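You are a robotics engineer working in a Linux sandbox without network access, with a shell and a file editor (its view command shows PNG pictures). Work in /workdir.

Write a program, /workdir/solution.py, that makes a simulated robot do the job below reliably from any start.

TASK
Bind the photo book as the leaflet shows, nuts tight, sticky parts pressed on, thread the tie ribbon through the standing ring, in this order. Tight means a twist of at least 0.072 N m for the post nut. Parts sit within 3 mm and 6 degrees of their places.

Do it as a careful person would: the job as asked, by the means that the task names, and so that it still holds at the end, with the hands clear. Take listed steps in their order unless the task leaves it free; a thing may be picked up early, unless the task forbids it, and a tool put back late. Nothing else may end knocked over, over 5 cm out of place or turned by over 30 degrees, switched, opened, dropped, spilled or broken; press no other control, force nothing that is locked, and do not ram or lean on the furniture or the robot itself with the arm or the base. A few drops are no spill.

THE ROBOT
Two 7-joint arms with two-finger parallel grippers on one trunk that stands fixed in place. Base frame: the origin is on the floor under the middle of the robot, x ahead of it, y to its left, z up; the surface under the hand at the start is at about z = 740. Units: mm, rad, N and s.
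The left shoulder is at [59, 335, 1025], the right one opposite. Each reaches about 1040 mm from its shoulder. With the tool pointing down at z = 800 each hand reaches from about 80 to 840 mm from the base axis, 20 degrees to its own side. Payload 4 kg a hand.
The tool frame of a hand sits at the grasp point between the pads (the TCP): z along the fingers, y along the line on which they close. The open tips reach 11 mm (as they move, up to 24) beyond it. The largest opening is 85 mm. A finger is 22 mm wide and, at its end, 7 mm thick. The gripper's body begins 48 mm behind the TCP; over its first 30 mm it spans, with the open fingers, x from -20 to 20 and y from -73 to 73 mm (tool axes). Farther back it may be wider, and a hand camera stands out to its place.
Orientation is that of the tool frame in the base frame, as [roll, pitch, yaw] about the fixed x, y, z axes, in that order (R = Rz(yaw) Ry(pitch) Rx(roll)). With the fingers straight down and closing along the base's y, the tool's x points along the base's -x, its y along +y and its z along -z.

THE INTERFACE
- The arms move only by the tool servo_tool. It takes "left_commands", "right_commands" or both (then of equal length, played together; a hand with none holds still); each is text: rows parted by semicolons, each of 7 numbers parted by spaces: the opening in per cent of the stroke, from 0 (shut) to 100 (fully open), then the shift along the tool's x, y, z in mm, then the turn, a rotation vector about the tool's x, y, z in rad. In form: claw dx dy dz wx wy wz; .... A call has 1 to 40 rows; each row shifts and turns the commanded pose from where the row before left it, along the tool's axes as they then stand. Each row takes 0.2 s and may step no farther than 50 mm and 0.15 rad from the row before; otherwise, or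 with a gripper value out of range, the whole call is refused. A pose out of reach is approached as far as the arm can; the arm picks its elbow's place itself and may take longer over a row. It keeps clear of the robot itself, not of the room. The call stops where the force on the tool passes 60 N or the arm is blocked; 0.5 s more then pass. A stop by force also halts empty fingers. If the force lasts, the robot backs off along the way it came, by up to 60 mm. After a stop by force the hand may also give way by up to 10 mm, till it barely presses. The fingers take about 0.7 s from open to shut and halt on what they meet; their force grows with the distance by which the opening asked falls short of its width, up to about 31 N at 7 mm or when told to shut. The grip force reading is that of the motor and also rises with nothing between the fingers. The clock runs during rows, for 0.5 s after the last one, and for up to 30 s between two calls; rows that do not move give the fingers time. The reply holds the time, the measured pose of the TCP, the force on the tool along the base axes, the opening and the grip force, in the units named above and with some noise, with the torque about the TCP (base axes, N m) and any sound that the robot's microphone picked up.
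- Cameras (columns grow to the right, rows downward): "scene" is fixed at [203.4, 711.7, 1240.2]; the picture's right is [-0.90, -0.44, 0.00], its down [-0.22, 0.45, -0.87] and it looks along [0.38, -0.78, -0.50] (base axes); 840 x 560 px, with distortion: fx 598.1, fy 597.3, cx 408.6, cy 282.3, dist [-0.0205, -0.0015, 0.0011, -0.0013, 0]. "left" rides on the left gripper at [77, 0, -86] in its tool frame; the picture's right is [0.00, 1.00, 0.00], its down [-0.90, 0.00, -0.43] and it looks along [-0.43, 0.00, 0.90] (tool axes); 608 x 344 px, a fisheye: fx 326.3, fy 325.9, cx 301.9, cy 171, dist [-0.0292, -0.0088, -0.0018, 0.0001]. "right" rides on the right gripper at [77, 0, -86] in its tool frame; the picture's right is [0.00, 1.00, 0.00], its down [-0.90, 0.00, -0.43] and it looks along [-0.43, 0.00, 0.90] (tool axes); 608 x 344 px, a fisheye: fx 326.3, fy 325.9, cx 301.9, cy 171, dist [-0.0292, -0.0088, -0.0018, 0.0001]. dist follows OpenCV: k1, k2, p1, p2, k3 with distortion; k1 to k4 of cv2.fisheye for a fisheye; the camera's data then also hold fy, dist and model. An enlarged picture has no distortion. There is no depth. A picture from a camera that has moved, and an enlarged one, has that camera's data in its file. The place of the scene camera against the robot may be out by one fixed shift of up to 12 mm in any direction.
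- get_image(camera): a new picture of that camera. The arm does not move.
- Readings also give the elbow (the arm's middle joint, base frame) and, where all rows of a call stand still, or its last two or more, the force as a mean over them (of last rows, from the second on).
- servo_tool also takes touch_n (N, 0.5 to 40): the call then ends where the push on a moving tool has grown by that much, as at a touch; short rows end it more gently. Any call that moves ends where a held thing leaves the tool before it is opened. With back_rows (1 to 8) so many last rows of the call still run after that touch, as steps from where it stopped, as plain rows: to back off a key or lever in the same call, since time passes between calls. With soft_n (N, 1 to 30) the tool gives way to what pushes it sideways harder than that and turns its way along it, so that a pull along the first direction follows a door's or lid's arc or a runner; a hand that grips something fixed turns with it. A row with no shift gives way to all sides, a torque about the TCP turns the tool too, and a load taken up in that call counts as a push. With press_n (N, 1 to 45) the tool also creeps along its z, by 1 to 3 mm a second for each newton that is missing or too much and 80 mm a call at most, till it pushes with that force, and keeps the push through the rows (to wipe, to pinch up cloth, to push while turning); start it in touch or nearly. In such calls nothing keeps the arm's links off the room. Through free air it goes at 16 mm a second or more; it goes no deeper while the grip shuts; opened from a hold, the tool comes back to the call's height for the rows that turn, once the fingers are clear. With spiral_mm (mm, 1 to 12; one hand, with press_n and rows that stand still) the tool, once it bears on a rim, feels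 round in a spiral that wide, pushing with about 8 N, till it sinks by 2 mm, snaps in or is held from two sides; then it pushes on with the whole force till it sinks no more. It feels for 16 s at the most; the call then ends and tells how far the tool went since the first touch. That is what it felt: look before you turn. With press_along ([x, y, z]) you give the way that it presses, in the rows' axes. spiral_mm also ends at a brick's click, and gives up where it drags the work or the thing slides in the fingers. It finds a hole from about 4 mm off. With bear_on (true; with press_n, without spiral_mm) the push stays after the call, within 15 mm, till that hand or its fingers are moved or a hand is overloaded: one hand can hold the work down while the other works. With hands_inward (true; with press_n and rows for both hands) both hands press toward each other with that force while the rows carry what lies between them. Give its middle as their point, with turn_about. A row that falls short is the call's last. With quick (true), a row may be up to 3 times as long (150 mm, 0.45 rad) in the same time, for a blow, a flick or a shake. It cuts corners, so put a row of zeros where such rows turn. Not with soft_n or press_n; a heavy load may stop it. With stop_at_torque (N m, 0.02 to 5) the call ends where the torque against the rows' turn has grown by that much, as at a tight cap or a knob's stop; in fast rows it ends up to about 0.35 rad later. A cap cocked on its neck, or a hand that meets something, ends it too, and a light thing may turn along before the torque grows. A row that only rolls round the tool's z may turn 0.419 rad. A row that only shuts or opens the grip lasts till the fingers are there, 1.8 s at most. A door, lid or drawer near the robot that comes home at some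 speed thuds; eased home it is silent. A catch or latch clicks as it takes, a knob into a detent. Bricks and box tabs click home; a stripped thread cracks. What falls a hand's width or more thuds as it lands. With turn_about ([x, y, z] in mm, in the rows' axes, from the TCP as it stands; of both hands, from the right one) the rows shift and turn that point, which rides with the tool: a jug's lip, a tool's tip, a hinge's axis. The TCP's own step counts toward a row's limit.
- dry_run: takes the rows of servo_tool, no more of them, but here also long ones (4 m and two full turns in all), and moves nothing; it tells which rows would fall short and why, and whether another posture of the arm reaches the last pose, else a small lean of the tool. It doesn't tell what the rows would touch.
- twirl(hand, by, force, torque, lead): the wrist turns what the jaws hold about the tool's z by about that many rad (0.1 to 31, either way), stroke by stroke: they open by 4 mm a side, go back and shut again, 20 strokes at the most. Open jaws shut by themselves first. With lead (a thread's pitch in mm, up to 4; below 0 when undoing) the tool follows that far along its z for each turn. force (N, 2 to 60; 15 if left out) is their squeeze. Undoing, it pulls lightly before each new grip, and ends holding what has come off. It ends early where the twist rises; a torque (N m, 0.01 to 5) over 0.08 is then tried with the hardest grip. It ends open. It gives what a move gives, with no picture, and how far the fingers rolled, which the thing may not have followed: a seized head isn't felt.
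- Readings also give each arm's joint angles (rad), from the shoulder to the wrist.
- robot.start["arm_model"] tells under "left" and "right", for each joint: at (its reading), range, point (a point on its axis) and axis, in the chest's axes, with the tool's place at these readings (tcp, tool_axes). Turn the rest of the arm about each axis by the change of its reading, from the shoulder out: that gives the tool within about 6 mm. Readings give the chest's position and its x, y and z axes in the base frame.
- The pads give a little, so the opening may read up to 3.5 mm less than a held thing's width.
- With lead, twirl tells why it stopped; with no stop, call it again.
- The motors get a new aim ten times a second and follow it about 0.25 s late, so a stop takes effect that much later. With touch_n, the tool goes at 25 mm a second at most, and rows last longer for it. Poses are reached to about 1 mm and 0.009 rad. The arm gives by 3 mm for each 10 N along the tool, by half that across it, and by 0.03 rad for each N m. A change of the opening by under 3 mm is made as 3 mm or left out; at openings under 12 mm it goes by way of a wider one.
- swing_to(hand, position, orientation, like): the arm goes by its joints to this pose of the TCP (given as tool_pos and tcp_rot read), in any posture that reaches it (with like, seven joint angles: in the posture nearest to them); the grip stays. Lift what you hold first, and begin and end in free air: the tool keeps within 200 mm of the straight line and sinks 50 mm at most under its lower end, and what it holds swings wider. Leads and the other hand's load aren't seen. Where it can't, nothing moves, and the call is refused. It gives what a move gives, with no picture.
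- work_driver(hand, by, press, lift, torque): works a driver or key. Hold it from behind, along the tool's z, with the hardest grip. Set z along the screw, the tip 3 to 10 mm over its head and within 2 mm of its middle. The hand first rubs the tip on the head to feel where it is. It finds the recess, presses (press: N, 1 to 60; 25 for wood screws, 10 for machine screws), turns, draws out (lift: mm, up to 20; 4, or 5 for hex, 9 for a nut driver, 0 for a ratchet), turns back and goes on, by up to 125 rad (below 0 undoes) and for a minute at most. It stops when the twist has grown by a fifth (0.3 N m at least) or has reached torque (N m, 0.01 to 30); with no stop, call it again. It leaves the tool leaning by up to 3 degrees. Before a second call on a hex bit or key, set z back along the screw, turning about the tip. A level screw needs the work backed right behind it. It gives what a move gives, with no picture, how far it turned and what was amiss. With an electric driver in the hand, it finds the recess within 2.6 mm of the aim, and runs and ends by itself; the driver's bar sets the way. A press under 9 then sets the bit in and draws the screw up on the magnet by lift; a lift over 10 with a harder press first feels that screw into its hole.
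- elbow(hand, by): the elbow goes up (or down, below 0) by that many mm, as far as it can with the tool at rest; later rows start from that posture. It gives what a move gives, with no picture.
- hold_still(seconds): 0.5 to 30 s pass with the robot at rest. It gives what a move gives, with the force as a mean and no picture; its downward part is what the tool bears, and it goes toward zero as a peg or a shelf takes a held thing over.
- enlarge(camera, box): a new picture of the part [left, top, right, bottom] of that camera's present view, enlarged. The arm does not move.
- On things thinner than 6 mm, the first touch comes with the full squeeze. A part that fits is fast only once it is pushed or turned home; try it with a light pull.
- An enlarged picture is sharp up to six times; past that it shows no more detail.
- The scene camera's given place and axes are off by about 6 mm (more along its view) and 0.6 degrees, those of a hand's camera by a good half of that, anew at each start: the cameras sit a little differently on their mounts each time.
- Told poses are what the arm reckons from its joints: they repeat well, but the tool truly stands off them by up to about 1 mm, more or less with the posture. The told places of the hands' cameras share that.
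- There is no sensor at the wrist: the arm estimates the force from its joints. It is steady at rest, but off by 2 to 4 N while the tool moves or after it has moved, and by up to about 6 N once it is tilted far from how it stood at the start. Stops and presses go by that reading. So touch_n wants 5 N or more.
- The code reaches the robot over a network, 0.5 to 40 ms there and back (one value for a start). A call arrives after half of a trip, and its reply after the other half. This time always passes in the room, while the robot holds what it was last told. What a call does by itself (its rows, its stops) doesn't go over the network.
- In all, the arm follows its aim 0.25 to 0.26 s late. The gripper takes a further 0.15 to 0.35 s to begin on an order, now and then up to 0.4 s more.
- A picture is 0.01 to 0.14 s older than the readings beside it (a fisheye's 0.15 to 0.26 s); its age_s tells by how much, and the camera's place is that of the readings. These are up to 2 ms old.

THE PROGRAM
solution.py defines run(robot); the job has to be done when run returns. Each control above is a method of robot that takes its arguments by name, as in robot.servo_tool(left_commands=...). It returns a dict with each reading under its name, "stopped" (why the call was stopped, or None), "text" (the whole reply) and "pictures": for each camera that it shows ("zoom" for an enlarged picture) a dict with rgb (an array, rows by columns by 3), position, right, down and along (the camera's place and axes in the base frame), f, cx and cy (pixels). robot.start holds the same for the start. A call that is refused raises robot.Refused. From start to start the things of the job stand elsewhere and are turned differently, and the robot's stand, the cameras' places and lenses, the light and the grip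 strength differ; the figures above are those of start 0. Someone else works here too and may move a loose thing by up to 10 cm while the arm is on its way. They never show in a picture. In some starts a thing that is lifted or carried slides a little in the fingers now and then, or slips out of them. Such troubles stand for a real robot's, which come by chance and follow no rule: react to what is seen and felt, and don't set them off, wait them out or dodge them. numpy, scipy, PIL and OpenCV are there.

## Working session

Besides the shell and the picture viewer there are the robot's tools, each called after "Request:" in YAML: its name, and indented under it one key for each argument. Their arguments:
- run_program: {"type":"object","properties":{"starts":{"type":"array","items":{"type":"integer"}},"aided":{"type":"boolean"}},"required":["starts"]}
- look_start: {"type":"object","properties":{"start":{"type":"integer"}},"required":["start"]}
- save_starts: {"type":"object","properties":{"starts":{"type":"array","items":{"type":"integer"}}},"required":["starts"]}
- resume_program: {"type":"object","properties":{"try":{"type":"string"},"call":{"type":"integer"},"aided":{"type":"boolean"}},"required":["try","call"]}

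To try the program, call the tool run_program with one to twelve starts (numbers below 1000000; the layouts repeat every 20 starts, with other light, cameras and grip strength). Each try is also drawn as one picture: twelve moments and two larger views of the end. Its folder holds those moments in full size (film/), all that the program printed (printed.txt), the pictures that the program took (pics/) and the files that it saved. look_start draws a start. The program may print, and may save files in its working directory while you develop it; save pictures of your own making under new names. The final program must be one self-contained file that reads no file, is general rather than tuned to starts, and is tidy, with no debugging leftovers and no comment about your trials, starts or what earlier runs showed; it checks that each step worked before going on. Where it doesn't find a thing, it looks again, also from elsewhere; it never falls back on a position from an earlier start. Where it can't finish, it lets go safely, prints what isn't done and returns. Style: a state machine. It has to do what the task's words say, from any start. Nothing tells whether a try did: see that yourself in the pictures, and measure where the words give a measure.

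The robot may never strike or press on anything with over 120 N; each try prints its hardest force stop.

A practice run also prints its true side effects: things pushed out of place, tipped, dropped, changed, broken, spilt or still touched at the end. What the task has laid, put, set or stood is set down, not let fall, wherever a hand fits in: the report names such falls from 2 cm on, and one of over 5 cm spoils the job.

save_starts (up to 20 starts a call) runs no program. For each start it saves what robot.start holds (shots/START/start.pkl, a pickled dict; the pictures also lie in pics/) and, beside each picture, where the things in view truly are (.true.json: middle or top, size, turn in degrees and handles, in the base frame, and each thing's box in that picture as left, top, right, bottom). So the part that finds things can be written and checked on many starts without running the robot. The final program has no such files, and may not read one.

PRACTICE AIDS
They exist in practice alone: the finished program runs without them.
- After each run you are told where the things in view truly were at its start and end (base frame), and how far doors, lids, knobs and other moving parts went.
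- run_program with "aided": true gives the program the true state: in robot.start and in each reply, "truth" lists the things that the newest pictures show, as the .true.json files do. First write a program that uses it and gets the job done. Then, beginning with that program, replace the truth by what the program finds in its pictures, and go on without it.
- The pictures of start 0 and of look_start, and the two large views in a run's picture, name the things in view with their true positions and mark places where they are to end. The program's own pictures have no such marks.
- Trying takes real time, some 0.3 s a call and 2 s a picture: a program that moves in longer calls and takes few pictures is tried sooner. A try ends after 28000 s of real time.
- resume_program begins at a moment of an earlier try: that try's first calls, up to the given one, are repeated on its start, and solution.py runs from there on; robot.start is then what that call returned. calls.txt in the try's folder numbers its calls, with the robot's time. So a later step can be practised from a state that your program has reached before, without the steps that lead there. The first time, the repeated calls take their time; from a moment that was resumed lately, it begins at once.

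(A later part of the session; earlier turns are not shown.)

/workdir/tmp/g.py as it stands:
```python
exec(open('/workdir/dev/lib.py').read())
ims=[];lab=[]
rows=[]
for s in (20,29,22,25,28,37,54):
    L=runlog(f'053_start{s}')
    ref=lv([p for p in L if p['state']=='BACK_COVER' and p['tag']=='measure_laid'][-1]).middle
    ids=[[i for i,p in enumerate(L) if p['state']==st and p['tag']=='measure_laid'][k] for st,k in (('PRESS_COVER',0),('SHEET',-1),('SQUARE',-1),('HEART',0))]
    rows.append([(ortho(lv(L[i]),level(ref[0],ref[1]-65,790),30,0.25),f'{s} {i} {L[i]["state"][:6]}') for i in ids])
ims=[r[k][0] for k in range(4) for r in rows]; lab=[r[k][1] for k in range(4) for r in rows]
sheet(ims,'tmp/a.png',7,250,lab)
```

View /workdir/tmp/b.png

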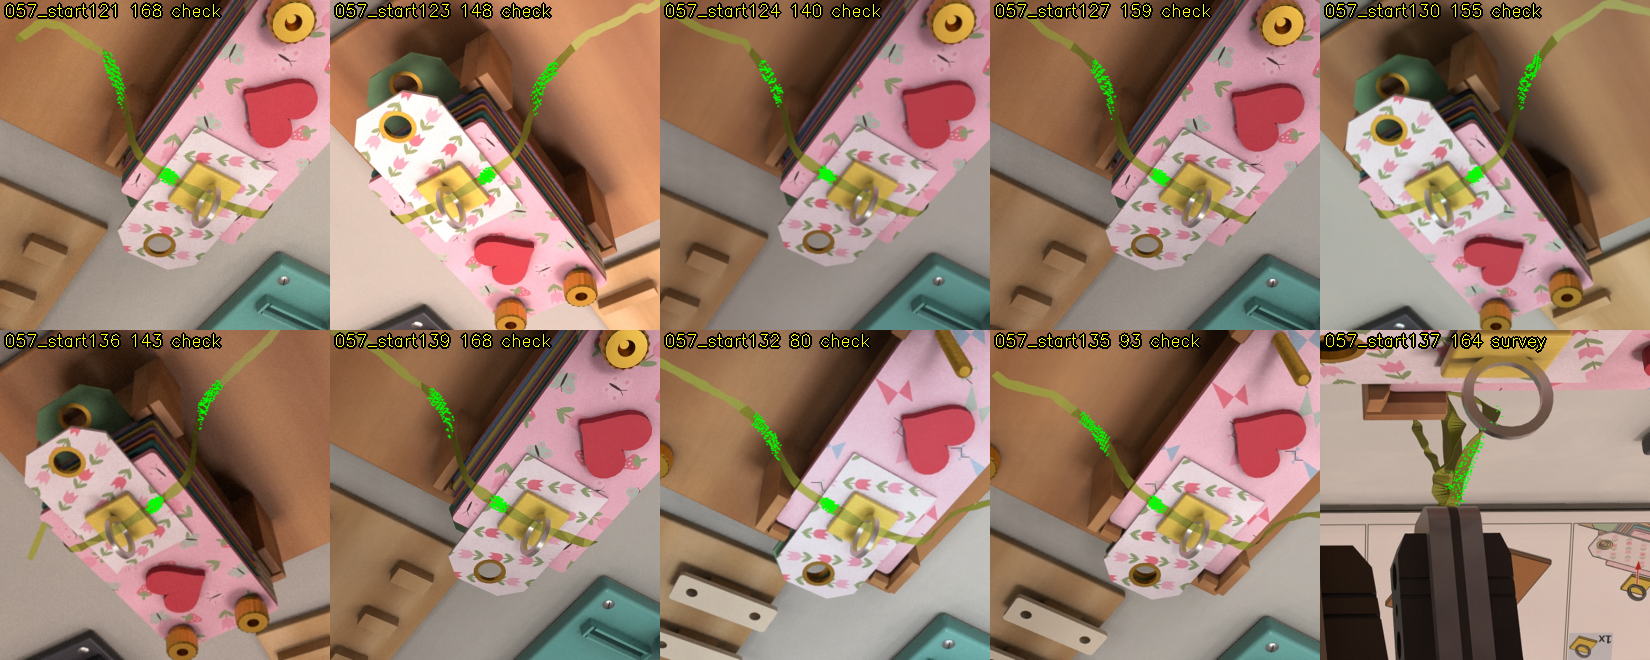

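View /workdir/tmp/a.png

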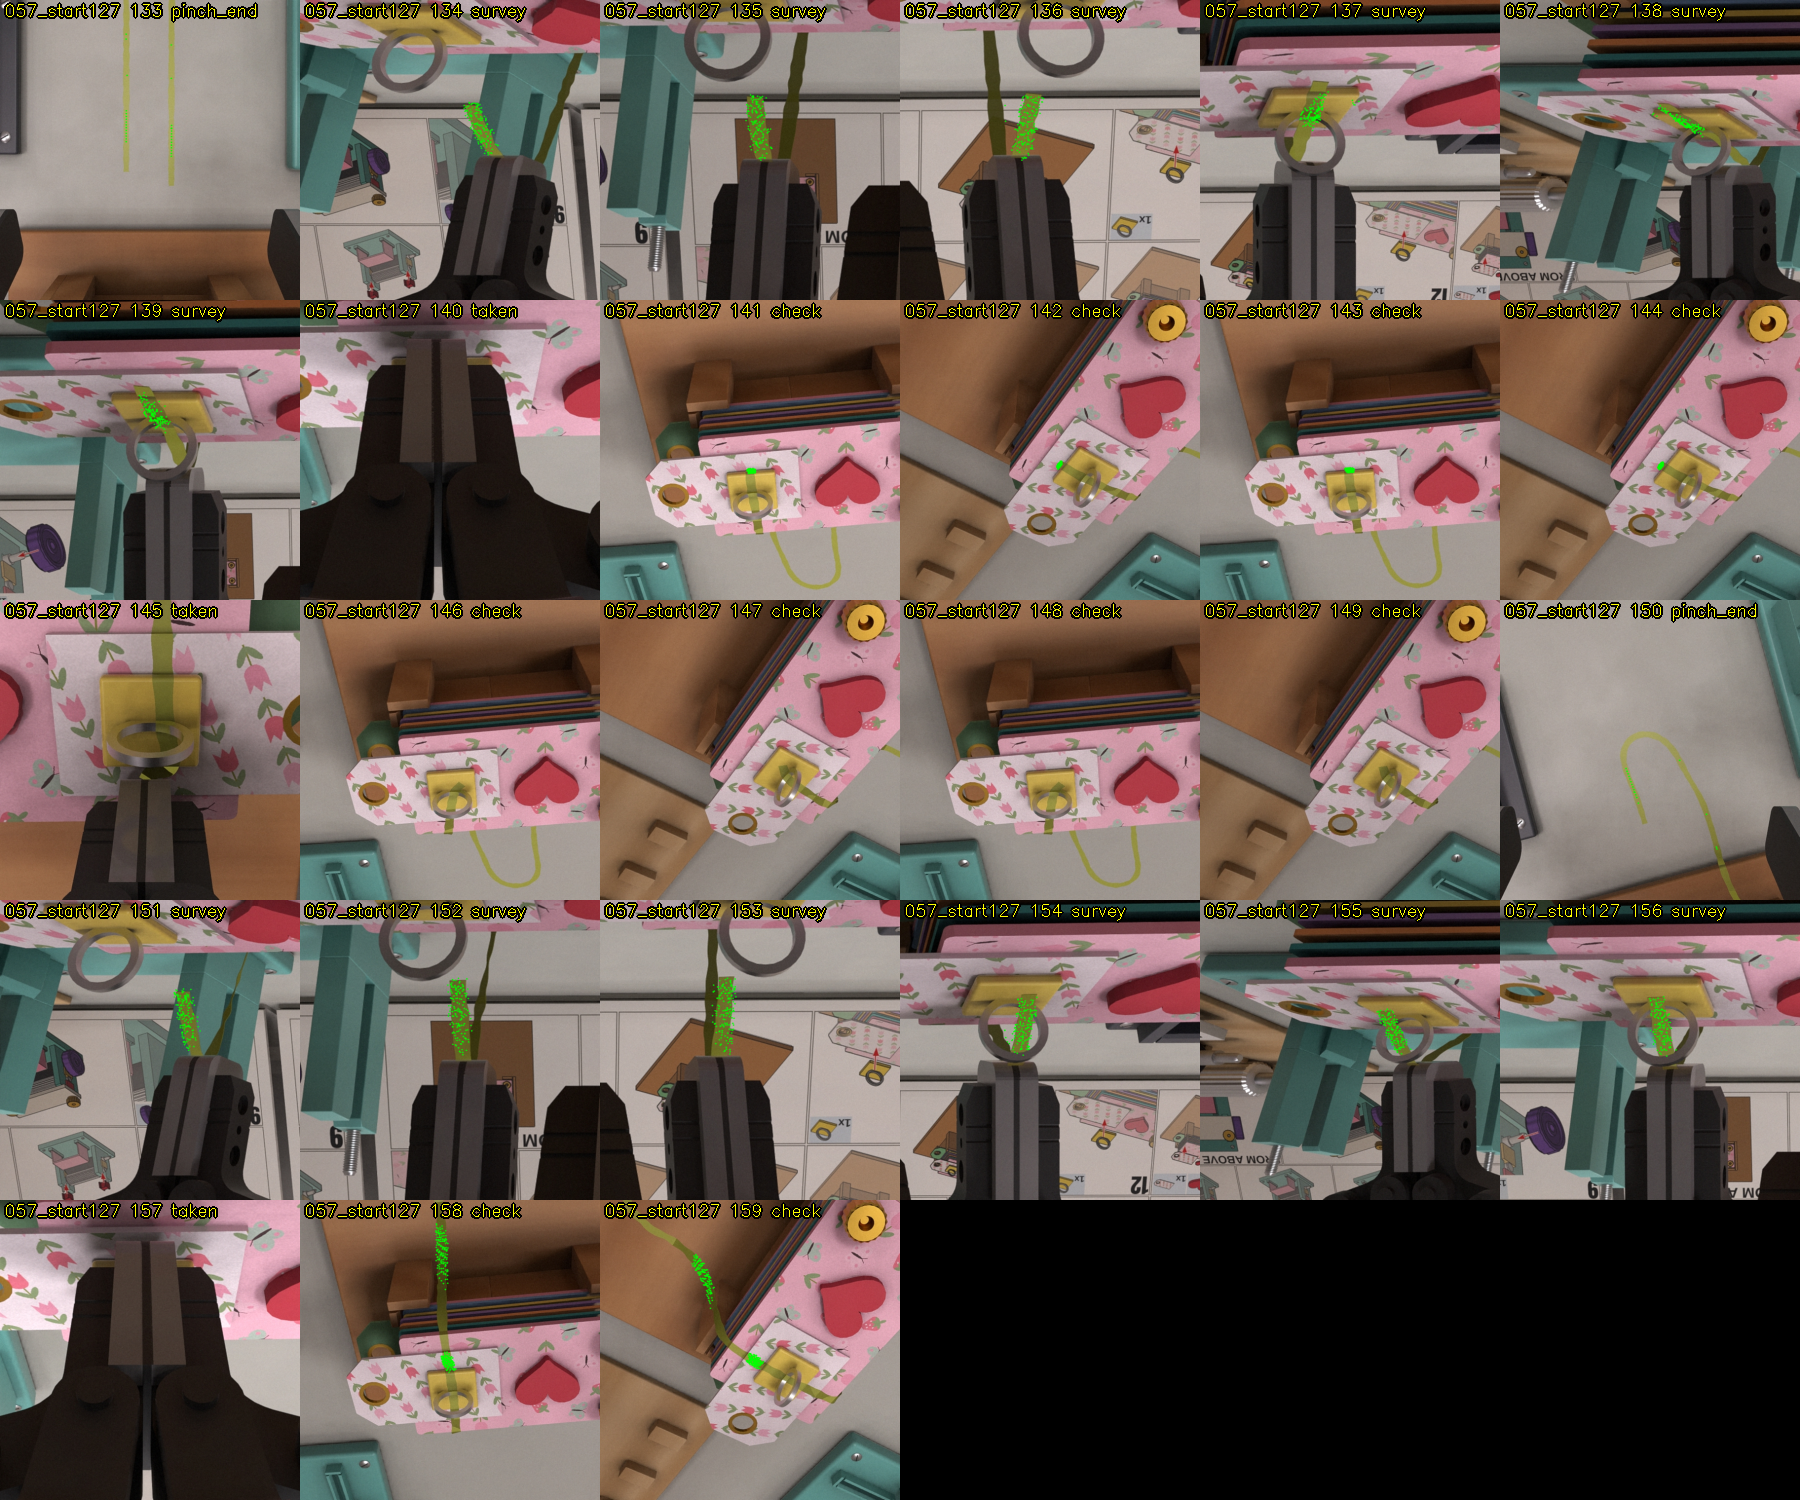

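```bash
cd /workdir; python dev/vm.py 057_start137 8 230 83:123; awk '/^== .* RIBBON/{p=1} p' runs/057_start137/out.txt | grep -v "jaws\|ribbon \[\|lower/pinch_up" | cut -c1-190 | head -48
```

```text
== 14 RIBBON call 564 t 962.7 pic 83 laid 0 fail 0 01:58:19
    ends 83 [(array([ 16., 115.]), 0, np.float64(0.0)), (array([-16., 126.]), 1, np.float64(0.0))] 53 0.2s
    pinch [ 16. 115.] lean 19
    through root [ 4.46  2.61 -1.78] tip [ 23.31   1.53 -11.23] droop 27
    SHORT play/go/break_off/ribbon right hand out of reach, approached as far as the arm can: row 5 (row 5: joint 4 at its end (1 is at the shoulder); short by 5.0 mm and 0.0 rad)
While threading the ribbon: the ribbon's end has not come through the standing ring.
== 15 RIBBON call 624 t 1046.2 pic 93 laid 0 fail 1 01:59:41
    ends 95 [(array([-16., 129.]), 2, np.float64(0.0)), (array([38., 56.]), 18, np.float64(0.0))] 25 0.2s
    pinch [-16. 129.] lean 24
    SHORT play/go/break_off/fetch right hand out of reach, approached as far as the arm can: row 5 (row 5: joint 4 at its end (1 is at the shoulder); short by 5.0 mm and 0.0 rad)
    ends 99 [(array([-45.,  92.]), -27, np.float64(2.54))] 9 0.1s
    pinch [ 35. 111.] lean 17
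    ends 100 [(array([-18.,  83.]), -62, np.float64(0.48)), (array([-38.,  96.]), -35, np.float64(4.0)), (array([46., 51.]), -10, np.float64(0.82))] 4 0.2s
    pinch [-39. 117.] lean 22
    ends 101 [(array([47., 51.]), -6, np.float64(0.78))] 9 0.2s
    ends 102 [] 9 0.2s
    pinch [-14. 100.] lean 22
    ends 103 [(array([46., 47.]), -13, np.float64(0.3))] 15 0.2s
    pinch [-4. 93.] lean 16
    ends 104 [(array([24., 52.]), -14, np.float64(0.0))] 35 0.2s
    pinch [ 20. 101.] lean 15
While threading the ribbon: no end of the ribbon can be got hold of.
== 16 RIBBON call 774 t 1287.7 pic 105 laid 0 fail 2 02:04:41
    ends 107 [] 19 0.2s
    pinch [ 10. 125.] lean 21
    ends 108 [(array([29., 49.]), -17, np.float64(0.0))] 37 0.2s
    pinch [  8. 102.] lean 17
    ends 109 [(array([30., 54.]), -13, np.float64(0.54))] 34 0.2s
    pinch [  6. 104.] lean 17
    ends 110 [(array([-23., 128.]), 190, np.float64(2.56))] 21 0.2s
    pinch [ -8. 121.] lean 24
    ends 111 [(array([31., 47.]), -28, np.float64(0.0))] 9 0.2s
    pinch [-22.  89.] lean 19
    ends 112 [(array([32., 50.]), -28, np.float64(0.1))] 7 0.2s
    pinch [ -0. 109.] lean 18
    ends 113 [] 6 0.2s
    pinch [ 13. 135.] lean 21
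While threading the ribbon: no end of the ribbon can be got hold of.
== 17 RIBBON call 924 t 1532.1 pic 114 laid 0 fail 3 02:09:14
    ends 116 [(array([33., 48.]), -30, np.float64(0.24))] 17 0.3s
    pinch [-1. 84.] lean 19
    ends 117 [(array([35., 52.]), -25, np.float64(0.42))] 7 0.2s
    pinch [ 24. 102.] lean 15
    STOP play/go/pinch_up/pinch_up stopped in row 6 (right hand): the held thing left the tool; the commanded pose is now the measured one [790.5, -16.8, 780.3] [2.2, -0.8, 1.2]
    ends 118 [] 3 0.2s
    pinch [27. 98.] lean 14
    STOP play/go/pinch_up/pinch_up stopped in row 6 (right hand): the held thing left the tool; the commanded pose is now the measured one [784.8, -17.9, 779.1] [-0.1, -0.8, 0.0]
    ends 119 [(array([36., 44.]), -42, np.float64(0.08))] 6 0.2s
```

View /workdir/tmp/a.png

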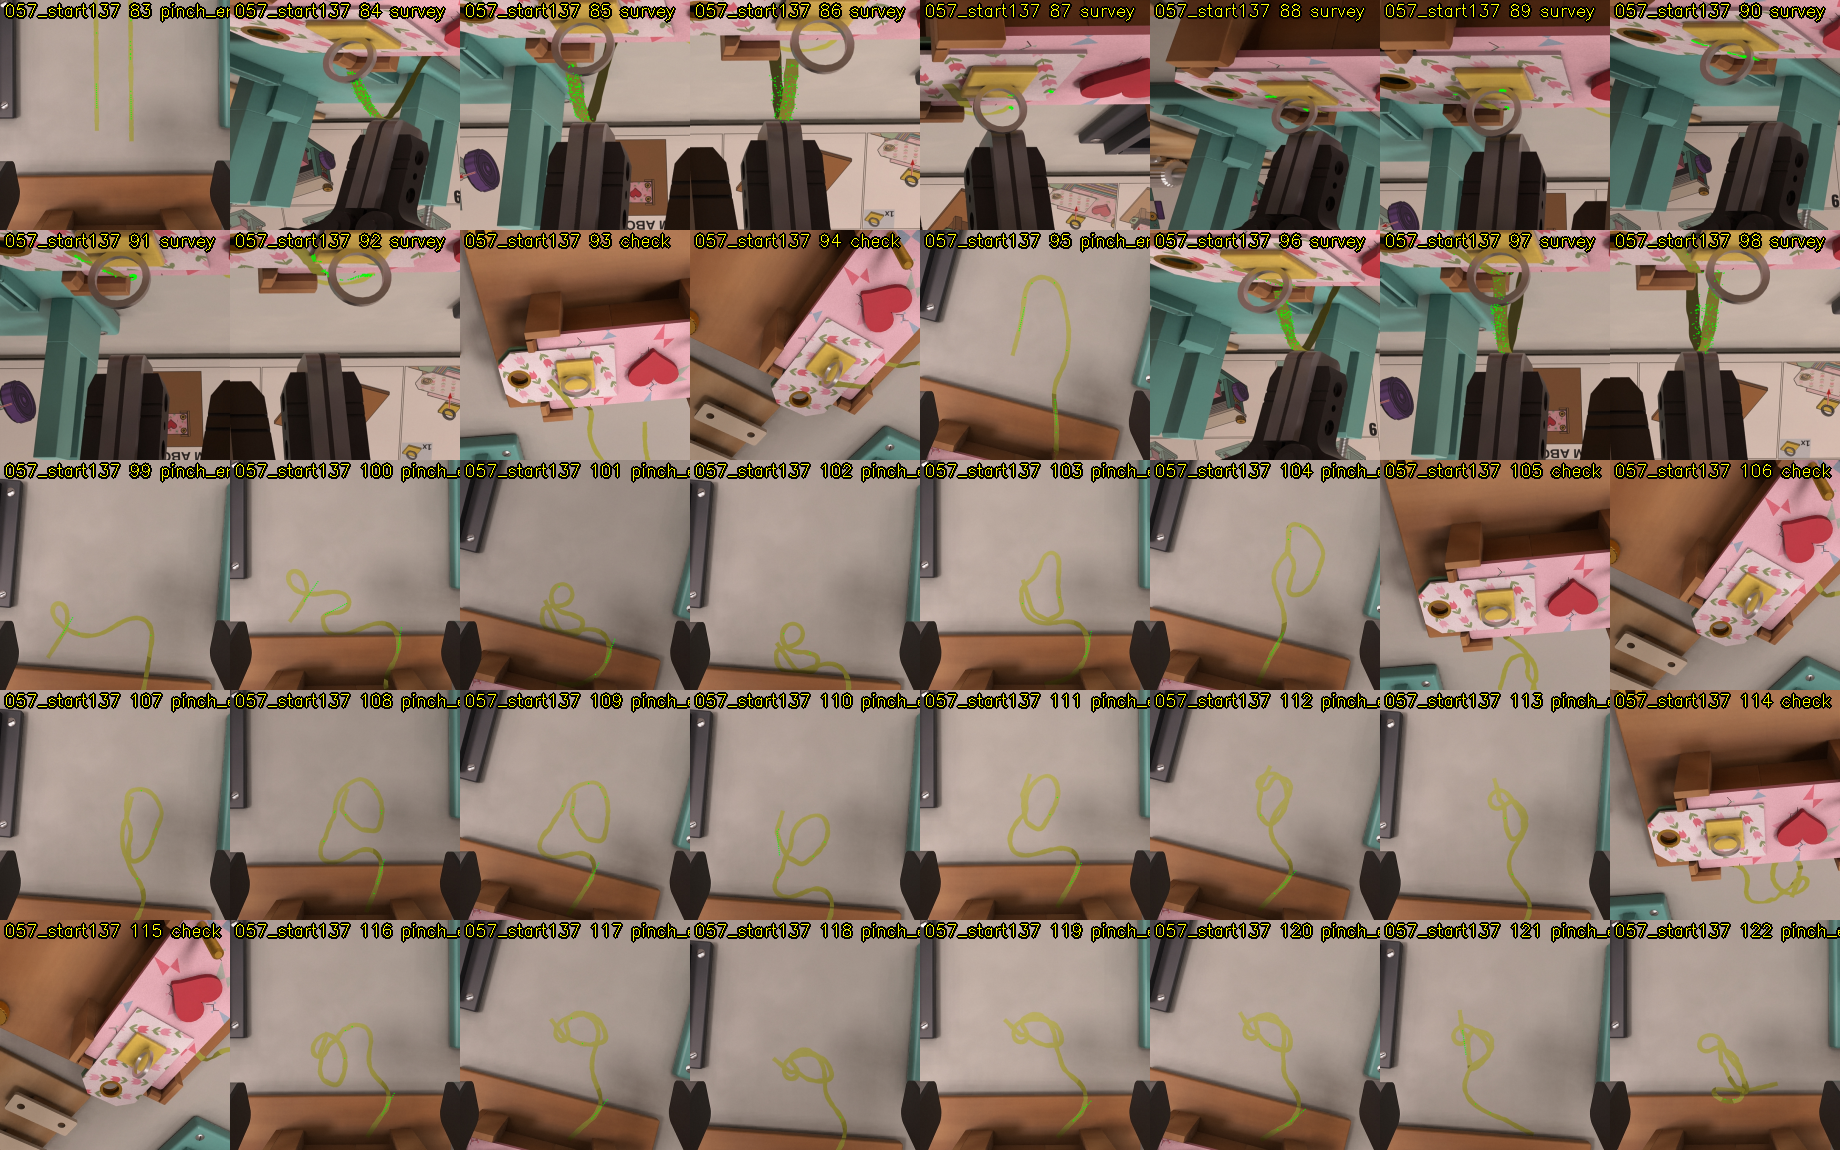

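```bash
cd /workdir; ls; ls dev; cat b.sh; cat dev/g.py 2>/dev/null; wc -l src/*.py; uptime; nproc
```

```text
__pycache__
b.sh
dev
mk.sh
mr.sh
pics
runs
shots
solution.py
src
src_bak_043
src_bak_046
src_bak_049
src_bak_053
src_bak_054
src_bak_055
src_bak_056
start0
tmp
cal0.py
cam.py
data.py
e1.py
e2.py
e3.py
e4.py
e5.py
g.py
h.py
lib.py
mounts.py
pv.py
pw.py
sum.sh
view.py
vl.py
vm.py
x0.py
x1.py
x10.py
x11.py
x2.py
x3.py
x4.py
x5.py
x6.py
x7.py
x8.py
x9.py
xlib.py
#!/bin/bash
# b.sh [STOP_STATE|-] [RUN SNAP [extra.py]] : dev build
cd /workdir; cat src/*.py dev/h.py > solution.py
[ -n "$1" ] && [ "$1" != - ] && echo "STOP_AT = '$1'" >> solution.py
[ -n "$2" ] && python - "$2" "$3" <<'P'
import sys,glob,pickle,base64
d=sorted(glob.glob(f"/workdir/runs/{sys.argv[1]}*"))[0]; s=pickle.load(open(d+"/snaps.pkl",'rb'))[int(sys.argv[2])]
open('/workdir/solution.py','a').write("RESUME = %r\n"%base64.b64encode(pickle.dumps(s))); print("resume",d.split('/')[-1],s[0],"call",s[1])
P
[ -n "$4" ] && cat "$4" >> solution.py
python -m py_compile solution.py
GUARD = 47
   127 src/a_geometry.py
   340 src/b_robot.py
   319 src/c_measure.py
   293 src/d_parts.py
   325 src/e_hand.py
   301 src/e_ribbon.py
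   602 src/f_job.py
  2307 total
 02:49:17 up 21:58,  0 users,  load average: 0.24, 0.09, 0.09
2
```

```bash
cd /workdir; cat src/f_job.py
```

```text
# ---------------------------------------------------------------- the job

SHEETS = [sheet for leaf in PAGES for sheet in (leaf, SPACER)] + [FRONT_COVER]
FLOORS = np.cumsum([BACK_COVER.thickness] + [sheet.thickness for sheet in SHEETS])
STACK_TOP = FLOORS[-1]
THREAD_PITCH = 0.8
NUT_TORQUE = 0.1
ATTEMPTS = 6
BOTH_WAYS = (0, math.pi)

GREEN_TAG_SEAT = shift(45.5, 0, -1.35)
HEART_SEAT = shift(-11, 0, 3)
WHITE_TAG_SEAT = shift(45, 0, 3)
RING_SEAT = shift(34, 0, 4.5)

COVER_SPOT = shift(-35, -110, JIG_FLOOR)
RING_SPOT = shift(42, -103, JIG_FLOOR)
NUT_SPOTS = [shift(80, -128, JIG_FLOOR), shift(80, -82, JIG_FLOOR)]


class State(enum.Enum):
    FIND_JIG = "finding the jig"
    CALIBRATE = "measuring the cameras"
    PARK_COVER = "laying out the back cover"
    PARK_RING = "laying out the standing ring"
    PARK_NUT = "laying out the nuts"
    GREEN_TAG = "laying the green tag in the jig"
    BACK_COVER = "laying the back cover in the jig"
    PRESS_COVER = "pressing the back cover on the green tag"
    SHEET = "stacking the pages, the spacers and the front cover"
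    SQUARE = "squaring the stack"
    SET_NUT = "setting the nuts on the posts"
    TIGHTEN_NUT = "tightening the nuts"
    TRIM_TAG = "keeping the green tag in its place"
    HEART = "sticking on the heart"
    WHITE_TAG = "sticking on the white tag"
    RING = "sticking on the standing ring"
    RIBBON = "threading the ribbon"
    DONE = "done"
    GIVEN_UP = "given up"


def offset(goal, pose):
    """How far a pose is off its goal: sideways, in height, in heading and in tilt (degrees)."""
    miss = inverse(goal) @ pose
    return np.array([gap(place(miss), (0, 0)), abs(miss[2, 3]), *np.degrees([abs(heading(miss)), tilt(miss)])])


class Job:
    """The steps of the leaflet. Each state's method checks its work and returns the next state."""

    def __init__(self, robot):
        link = Link(robot)
        self.left, self.right = self.hands = Hand(link, "left"), Hand(link, "right")
        self.active = None
        self.jig = self.cover = self.front = self.ring = self.home = None
        self.nuts = [None] * len(POSTS)
        self.books, self.left_at, self.emptied, self.faults = {}, {}, [], []
        self.laid = self.tight = self.failures = 0
        self.nut_height = POST_TOP

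    # ------------------------------------------------------------ finding and taking

    def rest(self, hand):
        y = hand.sign * 335 if self.jig is None else self.jig[1, 3] + hand.sign * 380
        hand.travel(level(390, y, 940, hand.sign * QUARTER) @ FINGERS_DOWN)

    def use(self, hand):
        """Hands the table over to one arm."""
        if self.active is not hand:
            self.rest(self.left if hand is self.right else self.right)
            self.active = hand
        return hand

    def nearer_hand(self, point):
        return min(self.hands, key=lambda hand: gap(hand.chain.shoulder, point))

    def board(self, hand):
        """The middle of the board on a hand's side of the jig."""
        return apply(self.jig, (-244 * hand.sign, -83, 756.5 - JIG_HEIGHT))

    def is_loose(self, part, pose):
        """Whether a thing at a pose is not the other kit's, not the ribbon and not one that is known."""
        x, y, _ = local = apply(inverse(self.jig), place(pose))
        if part.tint is BRASS:
            known = [place(thing) for thing in (*self.nuts, self.ring) if thing is not None] + list(apply(self.jig, POSTS))
            return not (y > 70 and (x > 250 or abs(x) < 60)) and all(gap(spot, place(pose)) > 13 for spot in known)
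        return not (y > 70 and x > 250) and (part is not SPACER or gap(local, POSTS.mean(0)) > 6)

    def spots(self, part, view):
        """Where a wide view shows a part, on the boards and the table or on the book."""
        top = JIG_HEIGHT + FLOORS[min(self.laid, len(SHEETS))]

        def over_book(pose):
            return (abs(apply(inverse(self.jig), view.on_plane(view.project(place(pose)), top))[:2]) < (80, 45)).all()

        found = [pose for pose in part.spot(part, view, RACK - 2) if not over_book(pose)]
        if self.failures and view.shows(place(self.jig)):
            found += [pose for pose in part.spot(part, view, top) if over_book(pose)]
        return sorted((pose for pose in found if self.is_loose(part, pose)), key=lambda pose: gap(place(pose), place(self.jig)))

    def guesses(self, hand, part):
        """Where a part may be: where it was left or seen before, and then what ever wider looking about shows."""
        if part in self.left_at:
            yield self.left_at.pop(part)
        if hand.overview is not None and part.body is None and not self.failures:
            yield from [pose for pose in self.spots(part, hand.overview)
                        if all(gap(place(pose), spot) > 15 for spot in self.emptied)][:1]
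        for out, ahead, yaw in ((25, 0, 90), (-150, 20, 90), (0, 25, 0), (100, -50, 135), (100, 60, 45),
                                (-230, 0, 45), (-100, -130, 90), (-100, 130, 135)):
            try:
                view = hand.watch(self.board(hand) + (ahead, hand.sign * out, 0), 210, 370, hand.sign * math.radians(yaw))
            except OutOfSight:
                continue
            hand.overview = view if out == 25 else hand.overview
            yield from self.spots(part, view)[:3]

    def find(self, hand, part):
        self.use(hand)
        refuted = []
        for guess in self.guesses(hand, part):
            if sum(gap(place(guess), spot) < 10 for spot in refuted) > 1:
                continue
            try:
                sighting = hand.inspect(part, guess, self.failures > 0)
            except OutOfSight:
                sighting = None
            if sighting is not None:
                return sighting
            refuted.append(place(guess))
        raise Trouble(f"the {part.name} is not to be seen")

    def pick_up(self, hand, part, goal, yaws, known=None):
        """Takes a flat part by its first hold. If that is barred, the part is first put back by another."""
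        make_grip = hand.shallow_grip if part is HEART else hand.level_grip
        for _ in range(3):
            sighting = self.find(hand, part) if known is None else Sighting(part, known, [])
            if on_rack(sighting.pose) and sighting.views and self.home is None:
                self.home = sighting.pose
                self.emptied.append(place(self.home))
            home = self.jig @ COVER_SPOT if self.home is None else self.home
            usual = make_grip(sighting, part.holds[0], goal, yaws)
            hemmed_in = len(sighting.views) > 1 and (self.failures > 2 or not sighting.lies_free)
            others = [make_grip(sighting, hold, home, BOTH_WAYS) for hold in part.holds[1:] if hemmed_in]
            grips = [usual] * (usual is not None) + [grip._replace(drawback=0.8) for grip in others if grip is not None]
            if not grips:
                raise Trouble(f"the {part.name} lies out of reach")
            grip = grips[hindrances(sighting, grips, hand.missed).argmin()]
            self.left_at[part] = sighting.pose
            hand.take(sighting, grip)
            if grip is usual:
                return
            hand.set_down(hand.aim_for(home))
            self.left_at[part] = home
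        raise Trouble(f"the {part.name} cannot be taken as it has to be")

    def stands_at(self, pose, spot):
        return pose is not None and tilt(pose) < 0.2 and np.linalg.norm(place(pose) - place(self.jig @ spot)) < 9

    def upend(self, part, spot, needed_now):
        """Takes a nut or the ring as it lies, stands it on the jig's base, and returns its pose.

        One that stands wedged in on the bare board stays there until it is needed.
        """
        hand = self.right
        sighting = self.find(hand, part)
        if self.stands_at(sighting.pose, spot):
            return levelled(sighting.pose)
        grips = [hand.within_reach(sighting, grip, 0.2) for grip in upending_grips(part, sighting.pose)]
        scores = hindrances(sighting, grips, hand.missed)
        if not needed_now and sighting.pose[2, 3] < BOARD + 2 and tilt(sighting.pose) < 0.2 and scores.min() > 1:
            return sighting.pose
        scores += [0.05 * (sighting.pose @ grip.pose)[:3, 0] @ self.jig[:3, 0] for grip in grips]
        grip = next((grips[k] for k in scores.argsort() if hand.suits(sighting.pose @ grips[k].pose)), None)
        if grip is None:
            raise Trouble(f"the {part.name} lies out of reach")
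        self.left_at[part] = sighting.pose
        hand.take(sighting, grip)
        hand.stand_up(self.jig @ spot)
        self.left_at[part] = self.jig @ spot
        sighting = hand.inspect(part, self.jig @ spot)
        if sighting is None or not self.stands_at(sighting.pose, spot):
            raise Trouble(f"the {part.name} does not stand")
        return levelled(sighting.pose)

    # ------------------------------------------------------------ laying and checking

    def measure_jig(self, hand, guess=None):
        guess = self.jig if guess is None else guess
        view = hand.look_down(place(guess @ JIG_BASE), 150, 300)
        pose = clearest([view], JIG_EDGES, variations(guess, x=span(12, 1.5), y=span(12, 1.5), yaw=span(0.06, 0.015)), 1.5)
        pose, _ = fit_edges([view], JIG_EDGES, pose, LYING, (3, 2))
        pose, share = fit_edges([view], JIG_EDGES, pose, leeway(2, 2, 1, 0, 0, 1), (1.5, 1.5))
        if share < 0.6:
            raise Trouble("the jig does not show clearly")
        self.jig = level(*place(pose)[:2], JIG_HEIGHT, heading(pose))

    def follow_jig(self, hand):
        """Looks whether the jig has been shifted. What lies in it or on its base has gone along then."""
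        before = self.jig
        guess = spot_jig(hand.watch(place(before @ JIG_BASE), 260, 450, hand.sign * QUARTER))
        if guess is None or not 5 < gap(place(guess), place(before)) < 130:
            return
        self.measure_jig(hand, guess)
        motion = self.jig @ inverse(before)
        self.books = {side: motion @ pose for side, pose in self.books.items()}
        self.cover, self.front, self.ring, *self.nuts = (None if pose is None else motion @ pose
                                                         for pose in (self.cover, self.front, self.ring, *self.nuts))

    def measure_laid(self, hand, part, goal):
        """The pose of a flat part that should lie at a goal, or None if it does not show there."""
        view = hand.look_down(apply(goal, (0, 0, part.thickness)), part.radius + 5)
        guess = clearest([view], part.edges, variations(goal, x=span(4, 1), y=span(4, 1), yaw=span(0.1, 0.025)), 0.7)
        pose, share = fit_edges([view], part.edges, guess, leeway(3, 3, 2, 2, 2, 3), (2, 1, 1, 1))
        return pose if share > 0.5 and (part not in (BACK_COVER, *SHEETS) or shows_sheet(part, view, pose)) else None

    def in_place(self, hand, part, goal, limits):
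        """The pose of a flat part if it lies at a goal within limits, or else None."""
        pose = self.measure_laid(self.use(hand), part, goal)
        if pose is not None and (offset(goal, pose) > limits).any():
            self.left_at[part] = pose
            return None
        return pose

    def lay(self, hand, part, goal, limits, put):
        """Has a flat part put at a goal, unless a try before has left it there, and returns its pose."""
        pose = self.in_place(hand, part, goal, limits) if self.failures else None
        if pose is None:
            put(self.use(hand), part, goal)
            pose = self.in_place(hand, part, goal, limits)
        if pose is None:
            raise Trouble(f"the {part.name} does not lie in its place")
        return pose

    def book(self, hand):
        """The back cover's pose as one hand measures it."""
        if hand.side not in self.books:
            cover = self.measure_laid(self.use(hand), BACK_COVER, self.jig)
            if cover is None:
                raise Trouble("the back cover does not show in the jig")
            height = np.clip(cover[2, 3], JIG_HEIGHT - 1.2, JIG_HEIGHT + 1.2)
            self.books[hand.side] = level(*place(cover)[:2], height, heading(cover))
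        return self.books[hand.side]

    def onto_posts(self, hand, seat, posts, floor, depth):
        """Lowers the held part over posts; tells how far it went down on them."""
        for _ in range(3):
            beside = self.book(hand) @ shift(28, 0, POST_TOP + 6) @ seat
            hand.carry(hand.eased(hand.aim_for(beside), place(beside), reach=UTMOST_REACH - 5))
            view = hand.look(apply(self.book(hand), posts.mean(0) + (14, 0, POST_TOP + 3)), 48)
            hand.regauge(view)
            book = measure_posts(view, self.book(hand), posts, floor + 1)
            if book is None:
                raise Trouble("the posts do not show")
            over = raised(book, POST_TOP) @ seat
            target = hand.eased(hand.aim_for(over), place(over), reach=UTMOST_REACH)
            hand.approach(target, (6, 4.5, 3, 1.5))
            hand.lower(raised(target, -depth), 5)
            hand.check_hold()
            sunk = target[2, 3] - hand.pose[2, 3] + JIG_HEIGHT - book[2, 3]
            if sunk > 1.4:
                self.books[hand.side] = book
                return sunk
            hand.move(raised(target, 6), pace=5)
        raise Trouble(f"the {hand.part.name} does not go onto the posts")

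    def put_aside(self, hand, part, goal):
        self.pick_up(hand, part, goal, BOTH_WAYS)
        hand.set_down(hand.aim_for(goal))

    def put_in_recess(self, hand, part, goal):
        self.pick_up(hand, part, goal, BOTH_WAYS)
        hand.carry(hand.aim_for(raised(goal, 16)))
        hand.regauge()
        target = hand.aim_for(goal)
        hand.approach(target, (14, 10, 7, 4))
        hand.lower(raised(target, 0.2))
        hand.go(*(hand.aim_for(goal @ shift(0, way, 0)) for way in (0.8, 0.8, -0.8, -0.8, 0)), pace=1)
        hand.release(6)

    def put_between_guides(self, hand, part, goal):
        self.pick_up(hand, part, goal, BOTH_WAYS[::-1], None if self.failures else self.cover)
        hand.carry(hand.aim_for(raised(goal, 20)))
        hand.regauge()
        target = hand.aim_for(goal)
        hand.approach(target, (18, 16, 14, 12))
        if not hand.lower(raised(target, 2.5), 8) and hand.pose[2, 3] > target[2, 3] + 4:
            raise Trouble("the back cover does not go between the guides")
        hand.release(12)

    def put_on_posts(self, hand, part, goal):
        floor, seat = FLOORS[self.laid], shift(POSTS[0, 0] - part.holes, 0, 0)
        self.pick_up(hand, part, raised(goal, POST_TOP + 6 - floor), BOTH_WAYS[::-1] if part.holes else BOTH_WAYS)
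        self.onto_posts(hand, seat, POSTS, floor, 5)
        lowest = 12 + 12 * math.sin(math.pi - tilt(hand.pose))
        hand.go(hand.aim_for(raised(self.book(hand), max(floor + 3, lowest)) @ seat), pace=3, touch_n=8)
        hand.release(8)

    def put_on_cover(self, hand, part, goal):
        self.pick_up(hand, part, goal, BOTH_WAYS)
        hand.carry(hand.eased(hand.aim_for(raised(goal, 16)), place(goal)))
        if part is not HEART:
            hand.regauge()
        hand.lay_loosely(goal)
        hand.release(6)

    def slide_in(self, hand, pose, goal):
        """Takes the green tag by its head and slides it under the book."""
        grip = hand.level_grip(Sighting(GREEN_TAG, pose, []), GREEN_TAG.holds[0], goal, BOTH_WAYS)
        if grip is None:
            raise Trouble("the green tag is out of reach")
        hand.opening = grip.width + 8
        hand.travel(raised(pose @ grip.pose, HOVER + 15))
        hand.approach(pose @ grip.pose, (HOVER + 5, HOVER))
        hand.close_on(GREEN_TAG, pose, grip)
        hand.part = None
        hand.go(hand.aim_for(goal), pace=1, touch_n=8)
        hand.release(6)

    def stick_on(self, part, seat, glue):
        """Lays a flat sticky part on the front cover and presses on it above its glue."""
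        hand, goal = self.right, self.front_cover() @ seat
        pose = self.lay(hand, part, goal, (2.4, 4, 4.5, 5), self.put_on_cover)
        hand.press(apply(pose, (*glue, part.thickness)), heading(goal))
        if self.in_place(hand, part, goal, (2.9, 4, 5.8, 5)) is None:
            if self.failures < 2:
                raise Trouble(f"the {part.name} has shifted under the press")
            self.faults.append(f"the {part.name} has shifted under the press")

    def front_cover(self):
        """The front cover's pose as the right hand measures it."""
        if self.front is None:
            hand = self.use(self.right)
            pose = self.in_place(hand, FRONT_COVER, raised(self.book(hand), FLOORS[-2]), (5, 4.5, 5, 3))
            if pose is None:
                raise Trouble("the front cover does not show on the book")
            height = JIG_HEIGHT + FLOORS[-2]
            self.front = level(*place(pose)[:2], np.clip(pose[2, 3], height, height + 1.5), heading(pose))
        return self.front

    def nut_on_post(self, hand, post):
        """Whether a nut shows on a post; its height there is noted."""
        guess = raised(post, STACK_TOP + 2)
        pose = upright_nut(hand.look_round(NUT.middle(guess), NUT.radius + 10), guess)
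        if pose is not None:
            self.nut_height, self.nuts[self.tight] = pose[2, 3] - post[2, 3], pose
        return pose is not None

    # ------------------------------------------------------------ the states

    def find_jig(self):
        hand = self.use(self.left)
        for x, y, yaw in ((540, 10, 90), (480, -20, 45), (620, -20, 0), (540, 90, 0), (540, -90, 60)):
            view = hand.watch(np.array([x, y, JIG_HEIGHT + JIG_FLOOR]), 260, 450, math.radians(yaw))
            hand.grey = table_grey([view])
            self.jig = spot_jig(view)
            if self.jig is not None:
                self.right.wall = self.jig[1, 3] - 600
                return State.CALIBRATE
        raise Trouble("the jig is not to be seen")

    def calibrate(self):
        for hand in self.hands:
            self.use(hand)
            middle = self.board(hand)
            views = [hand.watch(middle, 170, distance, hand.sign * math.radians(yaw + 15 * self.failures), math.radians(slope))
                     for yaw, slope, distance in ((0, 65, 330), (45, 80, 260), (90, 65, 260), (90, 90, 330), (135, 70, 260), (180, 80, 260))]
            hand.grey = table_grey(views)
            calibrate(hand, views, middle)
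        self.measure_jig(self.right)
        return State.PARK_COVER

    def park_cover(self):
        self.cover = self.lay(self.right, BACK_COVER, self.jig @ COVER_SPOT, (6, 4.5, 8, 5), self.put_aside)
        return State.PARK_RING

    def park_ring(self):
        self.ring = self.upend(RING, RING_SPOT, False)
        return State.PARK_NUT

    def park_nut(self):
        slot = sum(nut is not None for nut in self.nuts)
        self.nuts[slot] = self.upend(NUT, NUT_SPOTS[slot], False)
        return State.PARK_NUT if slot + 1 < len(POSTS) else State.GREEN_TAG

    def green_tag(self):
        self.measure_jig(self.use(self.right))
        self.right.overview = None
        self.lay(self.right, GREEN_TAG, self.jig @ GREEN_TAG_SEAT, (2.3, 3, 3.5, 3.3), self.put_in_recess)
        return State.BACK_COVER

    def back_cover(self):
        self.measure_jig(self.use(self.right))
        self.left_at.setdefault(BACK_COVER, self.cover)
        self.lay(self.right, BACK_COVER, self.jig, (2, 3.5, 2, 4), self.put_between_guides)
        return State.PRESS_COVER

    def press_cover(self):
        hand = self.use(self.right)
        hand.press(apply(self.jig, (30, 0, BACK_COVER.thickness)), heading(self.jig), 25)
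        self.book(self.right)
        self.book(self.left)
        return State.SHEET

    def sheet(self):
        part = SHEETS[self.laid]
        hand = self.right if part is SPACER else self.left
        goal = self.book(hand) @ shift(POSTS[0, 0] - part.holes, 0, FLOORS[self.laid])
        self.lay(hand, part, goal, (2.8, 5, 4.5, 4), self.put_on_posts)
        self.laid += 1
        return State.SHEET if self.laid < len(SHEETS) else State.SQUARE

    def square(self):
        hand = self.use(self.nearer_hand(place(self.jig)))
        book = self.book(hand)
        grips = (book @ pinch((24, 0, 11), yaw, 58, lean) for lean in LEANS for yaw in BOTH_WAYS[::-hand.sign])
        target = next((grip for grip in grips if hand.suits(grip)), None)
        if target is None:
            raise Trouble("the stack is out of reach")
        hand.opening = 74
        hand.travel(raised(target, HOVER))
        hand.approach(target, (HOVER - 2, HOVER - 4, HOVER - 6))
        if not hand.go(target, pace=3, touch_n=9):
            raise Trouble("the fingers do not pass the stack")
        hand.jaws(54)
        hand.release(14)
        if self.in_place(hand, FRONT_COVER, raised(book, FLOORS[-2]), (2.3, 4.5, 2.8, 3)) is None:
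            raise Trouble("the stack is not square")
        return State.SET_NUT

    def set_nut(self):
        slot = self.tight
        hand = self.nearer_hand(apply(self.jig, POSTS[slot]))
        if self.failures and self.nut_on_post(self.use(hand), self.book(hand) @ shift(*POSTS[slot])):
            return State.TIGHTEN_NUT
        pose, self.nuts[slot] = self.nuts[slot], None
        if not self.stands_at(pose, NUT_SPOTS[slot]):
            if pose is not None:
                self.left_at[NUT] = pose
            pose = self.upend(NUT, NUT_SPOTS[slot], True)
        self.left_at[NUT] = level(*place(pose)[:2], JIG_HEIGHT + JIG_FLOOR, heading(self.jig))
        hold = NUT.holds[0]
        grip = Grip(pinch(hold.point, math.pi if hand is self.left else 0, hold.width), hold.width, 10)
        self.use(hand).take(Sighting(NUT, self.left_at[NUT], []), grip)
        self.nut_height = POST_TOP - self.onto_posts(hand, shift(*POSTS[slot]), POSTS[slot:], STACK_TOP, 6)
        return State.TIGHTEN_NUT

    def tighten_nut(self):
        hand, width = self.active, NUT.holds[0].width
        post = levelled(self.book(hand) @ shift(*POSTS[self.tight]))
        hand.part = None
        for _ in range(9):
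            if hand.width > width + 2:
                hand.opening = width + 8
                far = np.linalg.norm(place(hand.pose) - place(post)) > 75
                yaw = hand.sign * QUARTER if far else heading(hand.pose @ inverse(FINGERS_DOWN))
                tips = apply(post, (0, 0, max(self.nut_height, STACK_TOP) + 2.5))
                target = hand.eased(pinch(tips, yaw, width), tips, reach=UTMOST_REACH)
                if far:
                    hand.travel(raised(target, HOVER))
                hand.go(target, pace=2, touch_n=9)
            reply = hand.link.call("twirl", hand=hand.side, by=7.5, lead=THREAD_PITCH, torque=NUT_TORQUE)
            hand.forget_aim()
            self.nut_height -= THREAD_PITCH * reply["fingers rolled"] / (2 * math.pi)
            tight = "torque asked for" in (reply["stopped"] or "")
            if tight:
                break
        hand.opening = width + 8
        hand.withdraw()
        if not self.nut_on_post(hand, post):
            if self.failures:
                return State.SET_NUT
            raise Trouble("the nut does not show on its post")
        if not tight or self.nut_height > STACK_TOP + 1.5:
            raise Trouble("the nut is not tight")
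        self.tight += 1
        return State.SET_NUT if self.tight < len(POSTS) else State.TRIM_TAG

    def trim_tag(self):
        """Turning the nuts rocks the book, and the green tag may creep out from under it."""
        hand = self.use(self.right)
        for tries_left in (2, 1, 0):
            self.measure_jig(hand)
            goal = self.jig @ GREEN_TAG_SEAT
            pose = measure_tag_head(hand.look_down(apply(goal, (25, 0, 0)), 40), goal)
            if pose is not None and (offset(goal, pose) < (1.9, 2, 3.5, 5)).all():
                return State.HEART
            if pose is not None and tries_left and self.failures < 2:
                self.slide_in(hand, pose, goal)
        self.faults.append("the green tag does not show in its place")
        return State.HEART

    def heart(self):
        self.stick_on(HEART, HEART_SEAT, (0, 2))
        return State.WHITE_TAG

    def white_tag(self):
        self.stick_on(WHITE_TAG, WHITE_TAG_SEAT, (-13, 0))
        return State.RING

    def ring_on(self):
        hand, goal = self.use(self.right), self.front_cover() @ RING_SEAT
        pose, self.ring = self.ring, None
        if not self.stands_at(pose, RING_SPOT):
            if pose is not None:
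                self.left_at[RING] = pose
            pose = self.upend(RING, RING_SPOT, True)
        self.left_at[RING] = level(*place(pose), heading(goal) + wrap(heading(pose) - heading(goal), math.pi))
        sighting = Sighting(RING, self.left_at[RING], [])
        grip = hand.shallow_grip(sighting, RING.holds[0], goal, BOTH_WAYS)
        if grip is None:
            raise Trouble("the standing ring lies out of reach")
        hand.take(sighting, grip)
        hand.carry(hand.eased(hand.aim_for(raised(goal, 16)), place(goal)))
        hand.lay_loosely(goal)
        self.left_at[RING], hand.part = goal, None
        hand.jaws(12)
        hand.push(22)
        hand.withdraw()
        sighting = hand.inspect(RING, goal)
        if sighting is None:
            raise Trouble("the standing ring does not show in its place")
        pose = level(*place(sighting.pose)[:2], goal[2, 3], heading(goal) + wrap(heading(sighting.pose) - heading(goal), math.pi))
        if (offset(goal, pose) > (2.6, 2, 5.5, 5)).any():
            raise Trouble("the standing ring has stuck beside its place")
        self.ring = pose
        return State.RIBBON

    def ribbon(self):
        hoop = self.ring @ level(0, 0, HOOP_HEIGHT, -QUARTER)
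        giver = self.use(self.nearer_hand(place(hoop)))
        taker = self.left if giver is self.right else self.right
        threading = Threading(giver, taker, self.jig, hoop)
        outlet, drawn = None, False
        if self.failures:
            threading.step_aside(taker)
            self.rest(taker)
            outlet, drawn = threading.check()
        if outlet is None:
            try:
                lean = threading.hand_over(*threading.insert(threading.fetch(self.failures)))
            except Trouble:
                threading.break_off()
                raise
            threading.draw(self.use(taker), threading.taking, (lean, lean / 2, 0, 0))
            self.use(giver)
        elif not drawn:
            threading.draw_on(outlet)
        if not drawn and not threading.check()[1]:
            raise Trouble("the ribbon does not run well through the standing ring")
        return State.DONE

    # ------------------------------------------------------------ the machine

    def step(self, state):
        """Works one state, and after a trouble tries it again a few times."""
        methods = {State.FIND_JIG: self.find_jig, State.CALIBRATE: self.calibrate, State.PARK_COVER: self.park_cover,
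                   State.PARK_RING: self.park_ring, State.PARK_NUT: self.park_nut, State.GREEN_TAG: self.green_tag,
                   State.BACK_COVER: self.back_cover, State.PRESS_COVER: self.press_cover, State.SHEET: self.sheet,
                   State.SQUARE: self.square, State.SET_NUT: self.set_nut, State.TIGHTEN_NUT: self.tighten_nut,
                   State.TRIM_TAG: self.trim_tag, State.HEART: self.heart, State.WHITE_TAG: self.white_tag,
                   State.RING: self.ring_on, State.RIBBON: self.ribbon}
        try:
            following = methods[state]()
        except Trouble as trouble:
            print(f"While {state.value}: {trouble}.")
            self.failures += 1
            self.recover(state)
            return state if self.failures < ATTEMPTS else State.GIVEN_UP
        self.failures, self.home = 0, None
        self.left_at.clear()
        return following

    def recover(self, state):
        try:
            self.active.let_go()
            if state not in (State.FIND_JIG, State.CALIBRATE, State.RIBBON):
                self.follow_jig(self.active)
        except Trouble as trouble:
            print(f"While getting ready to try again: {trouble}.")

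    def finish(self):
        for hand in self.hands:
            try:
                hand.opening = FULL_OPENING
                self.rest(hand)
            except Trouble as trouble:
                print(f"While clearing the hands: {trouble}.")


def run(robot):
    job, state = Job(robot), State.FIND_JIG
    while state not in (State.DONE, State.GIVEN_UP):
        last, state = state, job.step(state)
    job.finish()
    if state is State.GIVEN_UP:
        steps = list(State)
        job.faults += [step.value for step in steps[steps.index(last):steps.index(State.DONE)]]
    if job.faults:
        print("Not done as asked:", "; ".join(job.faults))
    else:
        print("The photo book is bound and the ribbon is threaded.")
```

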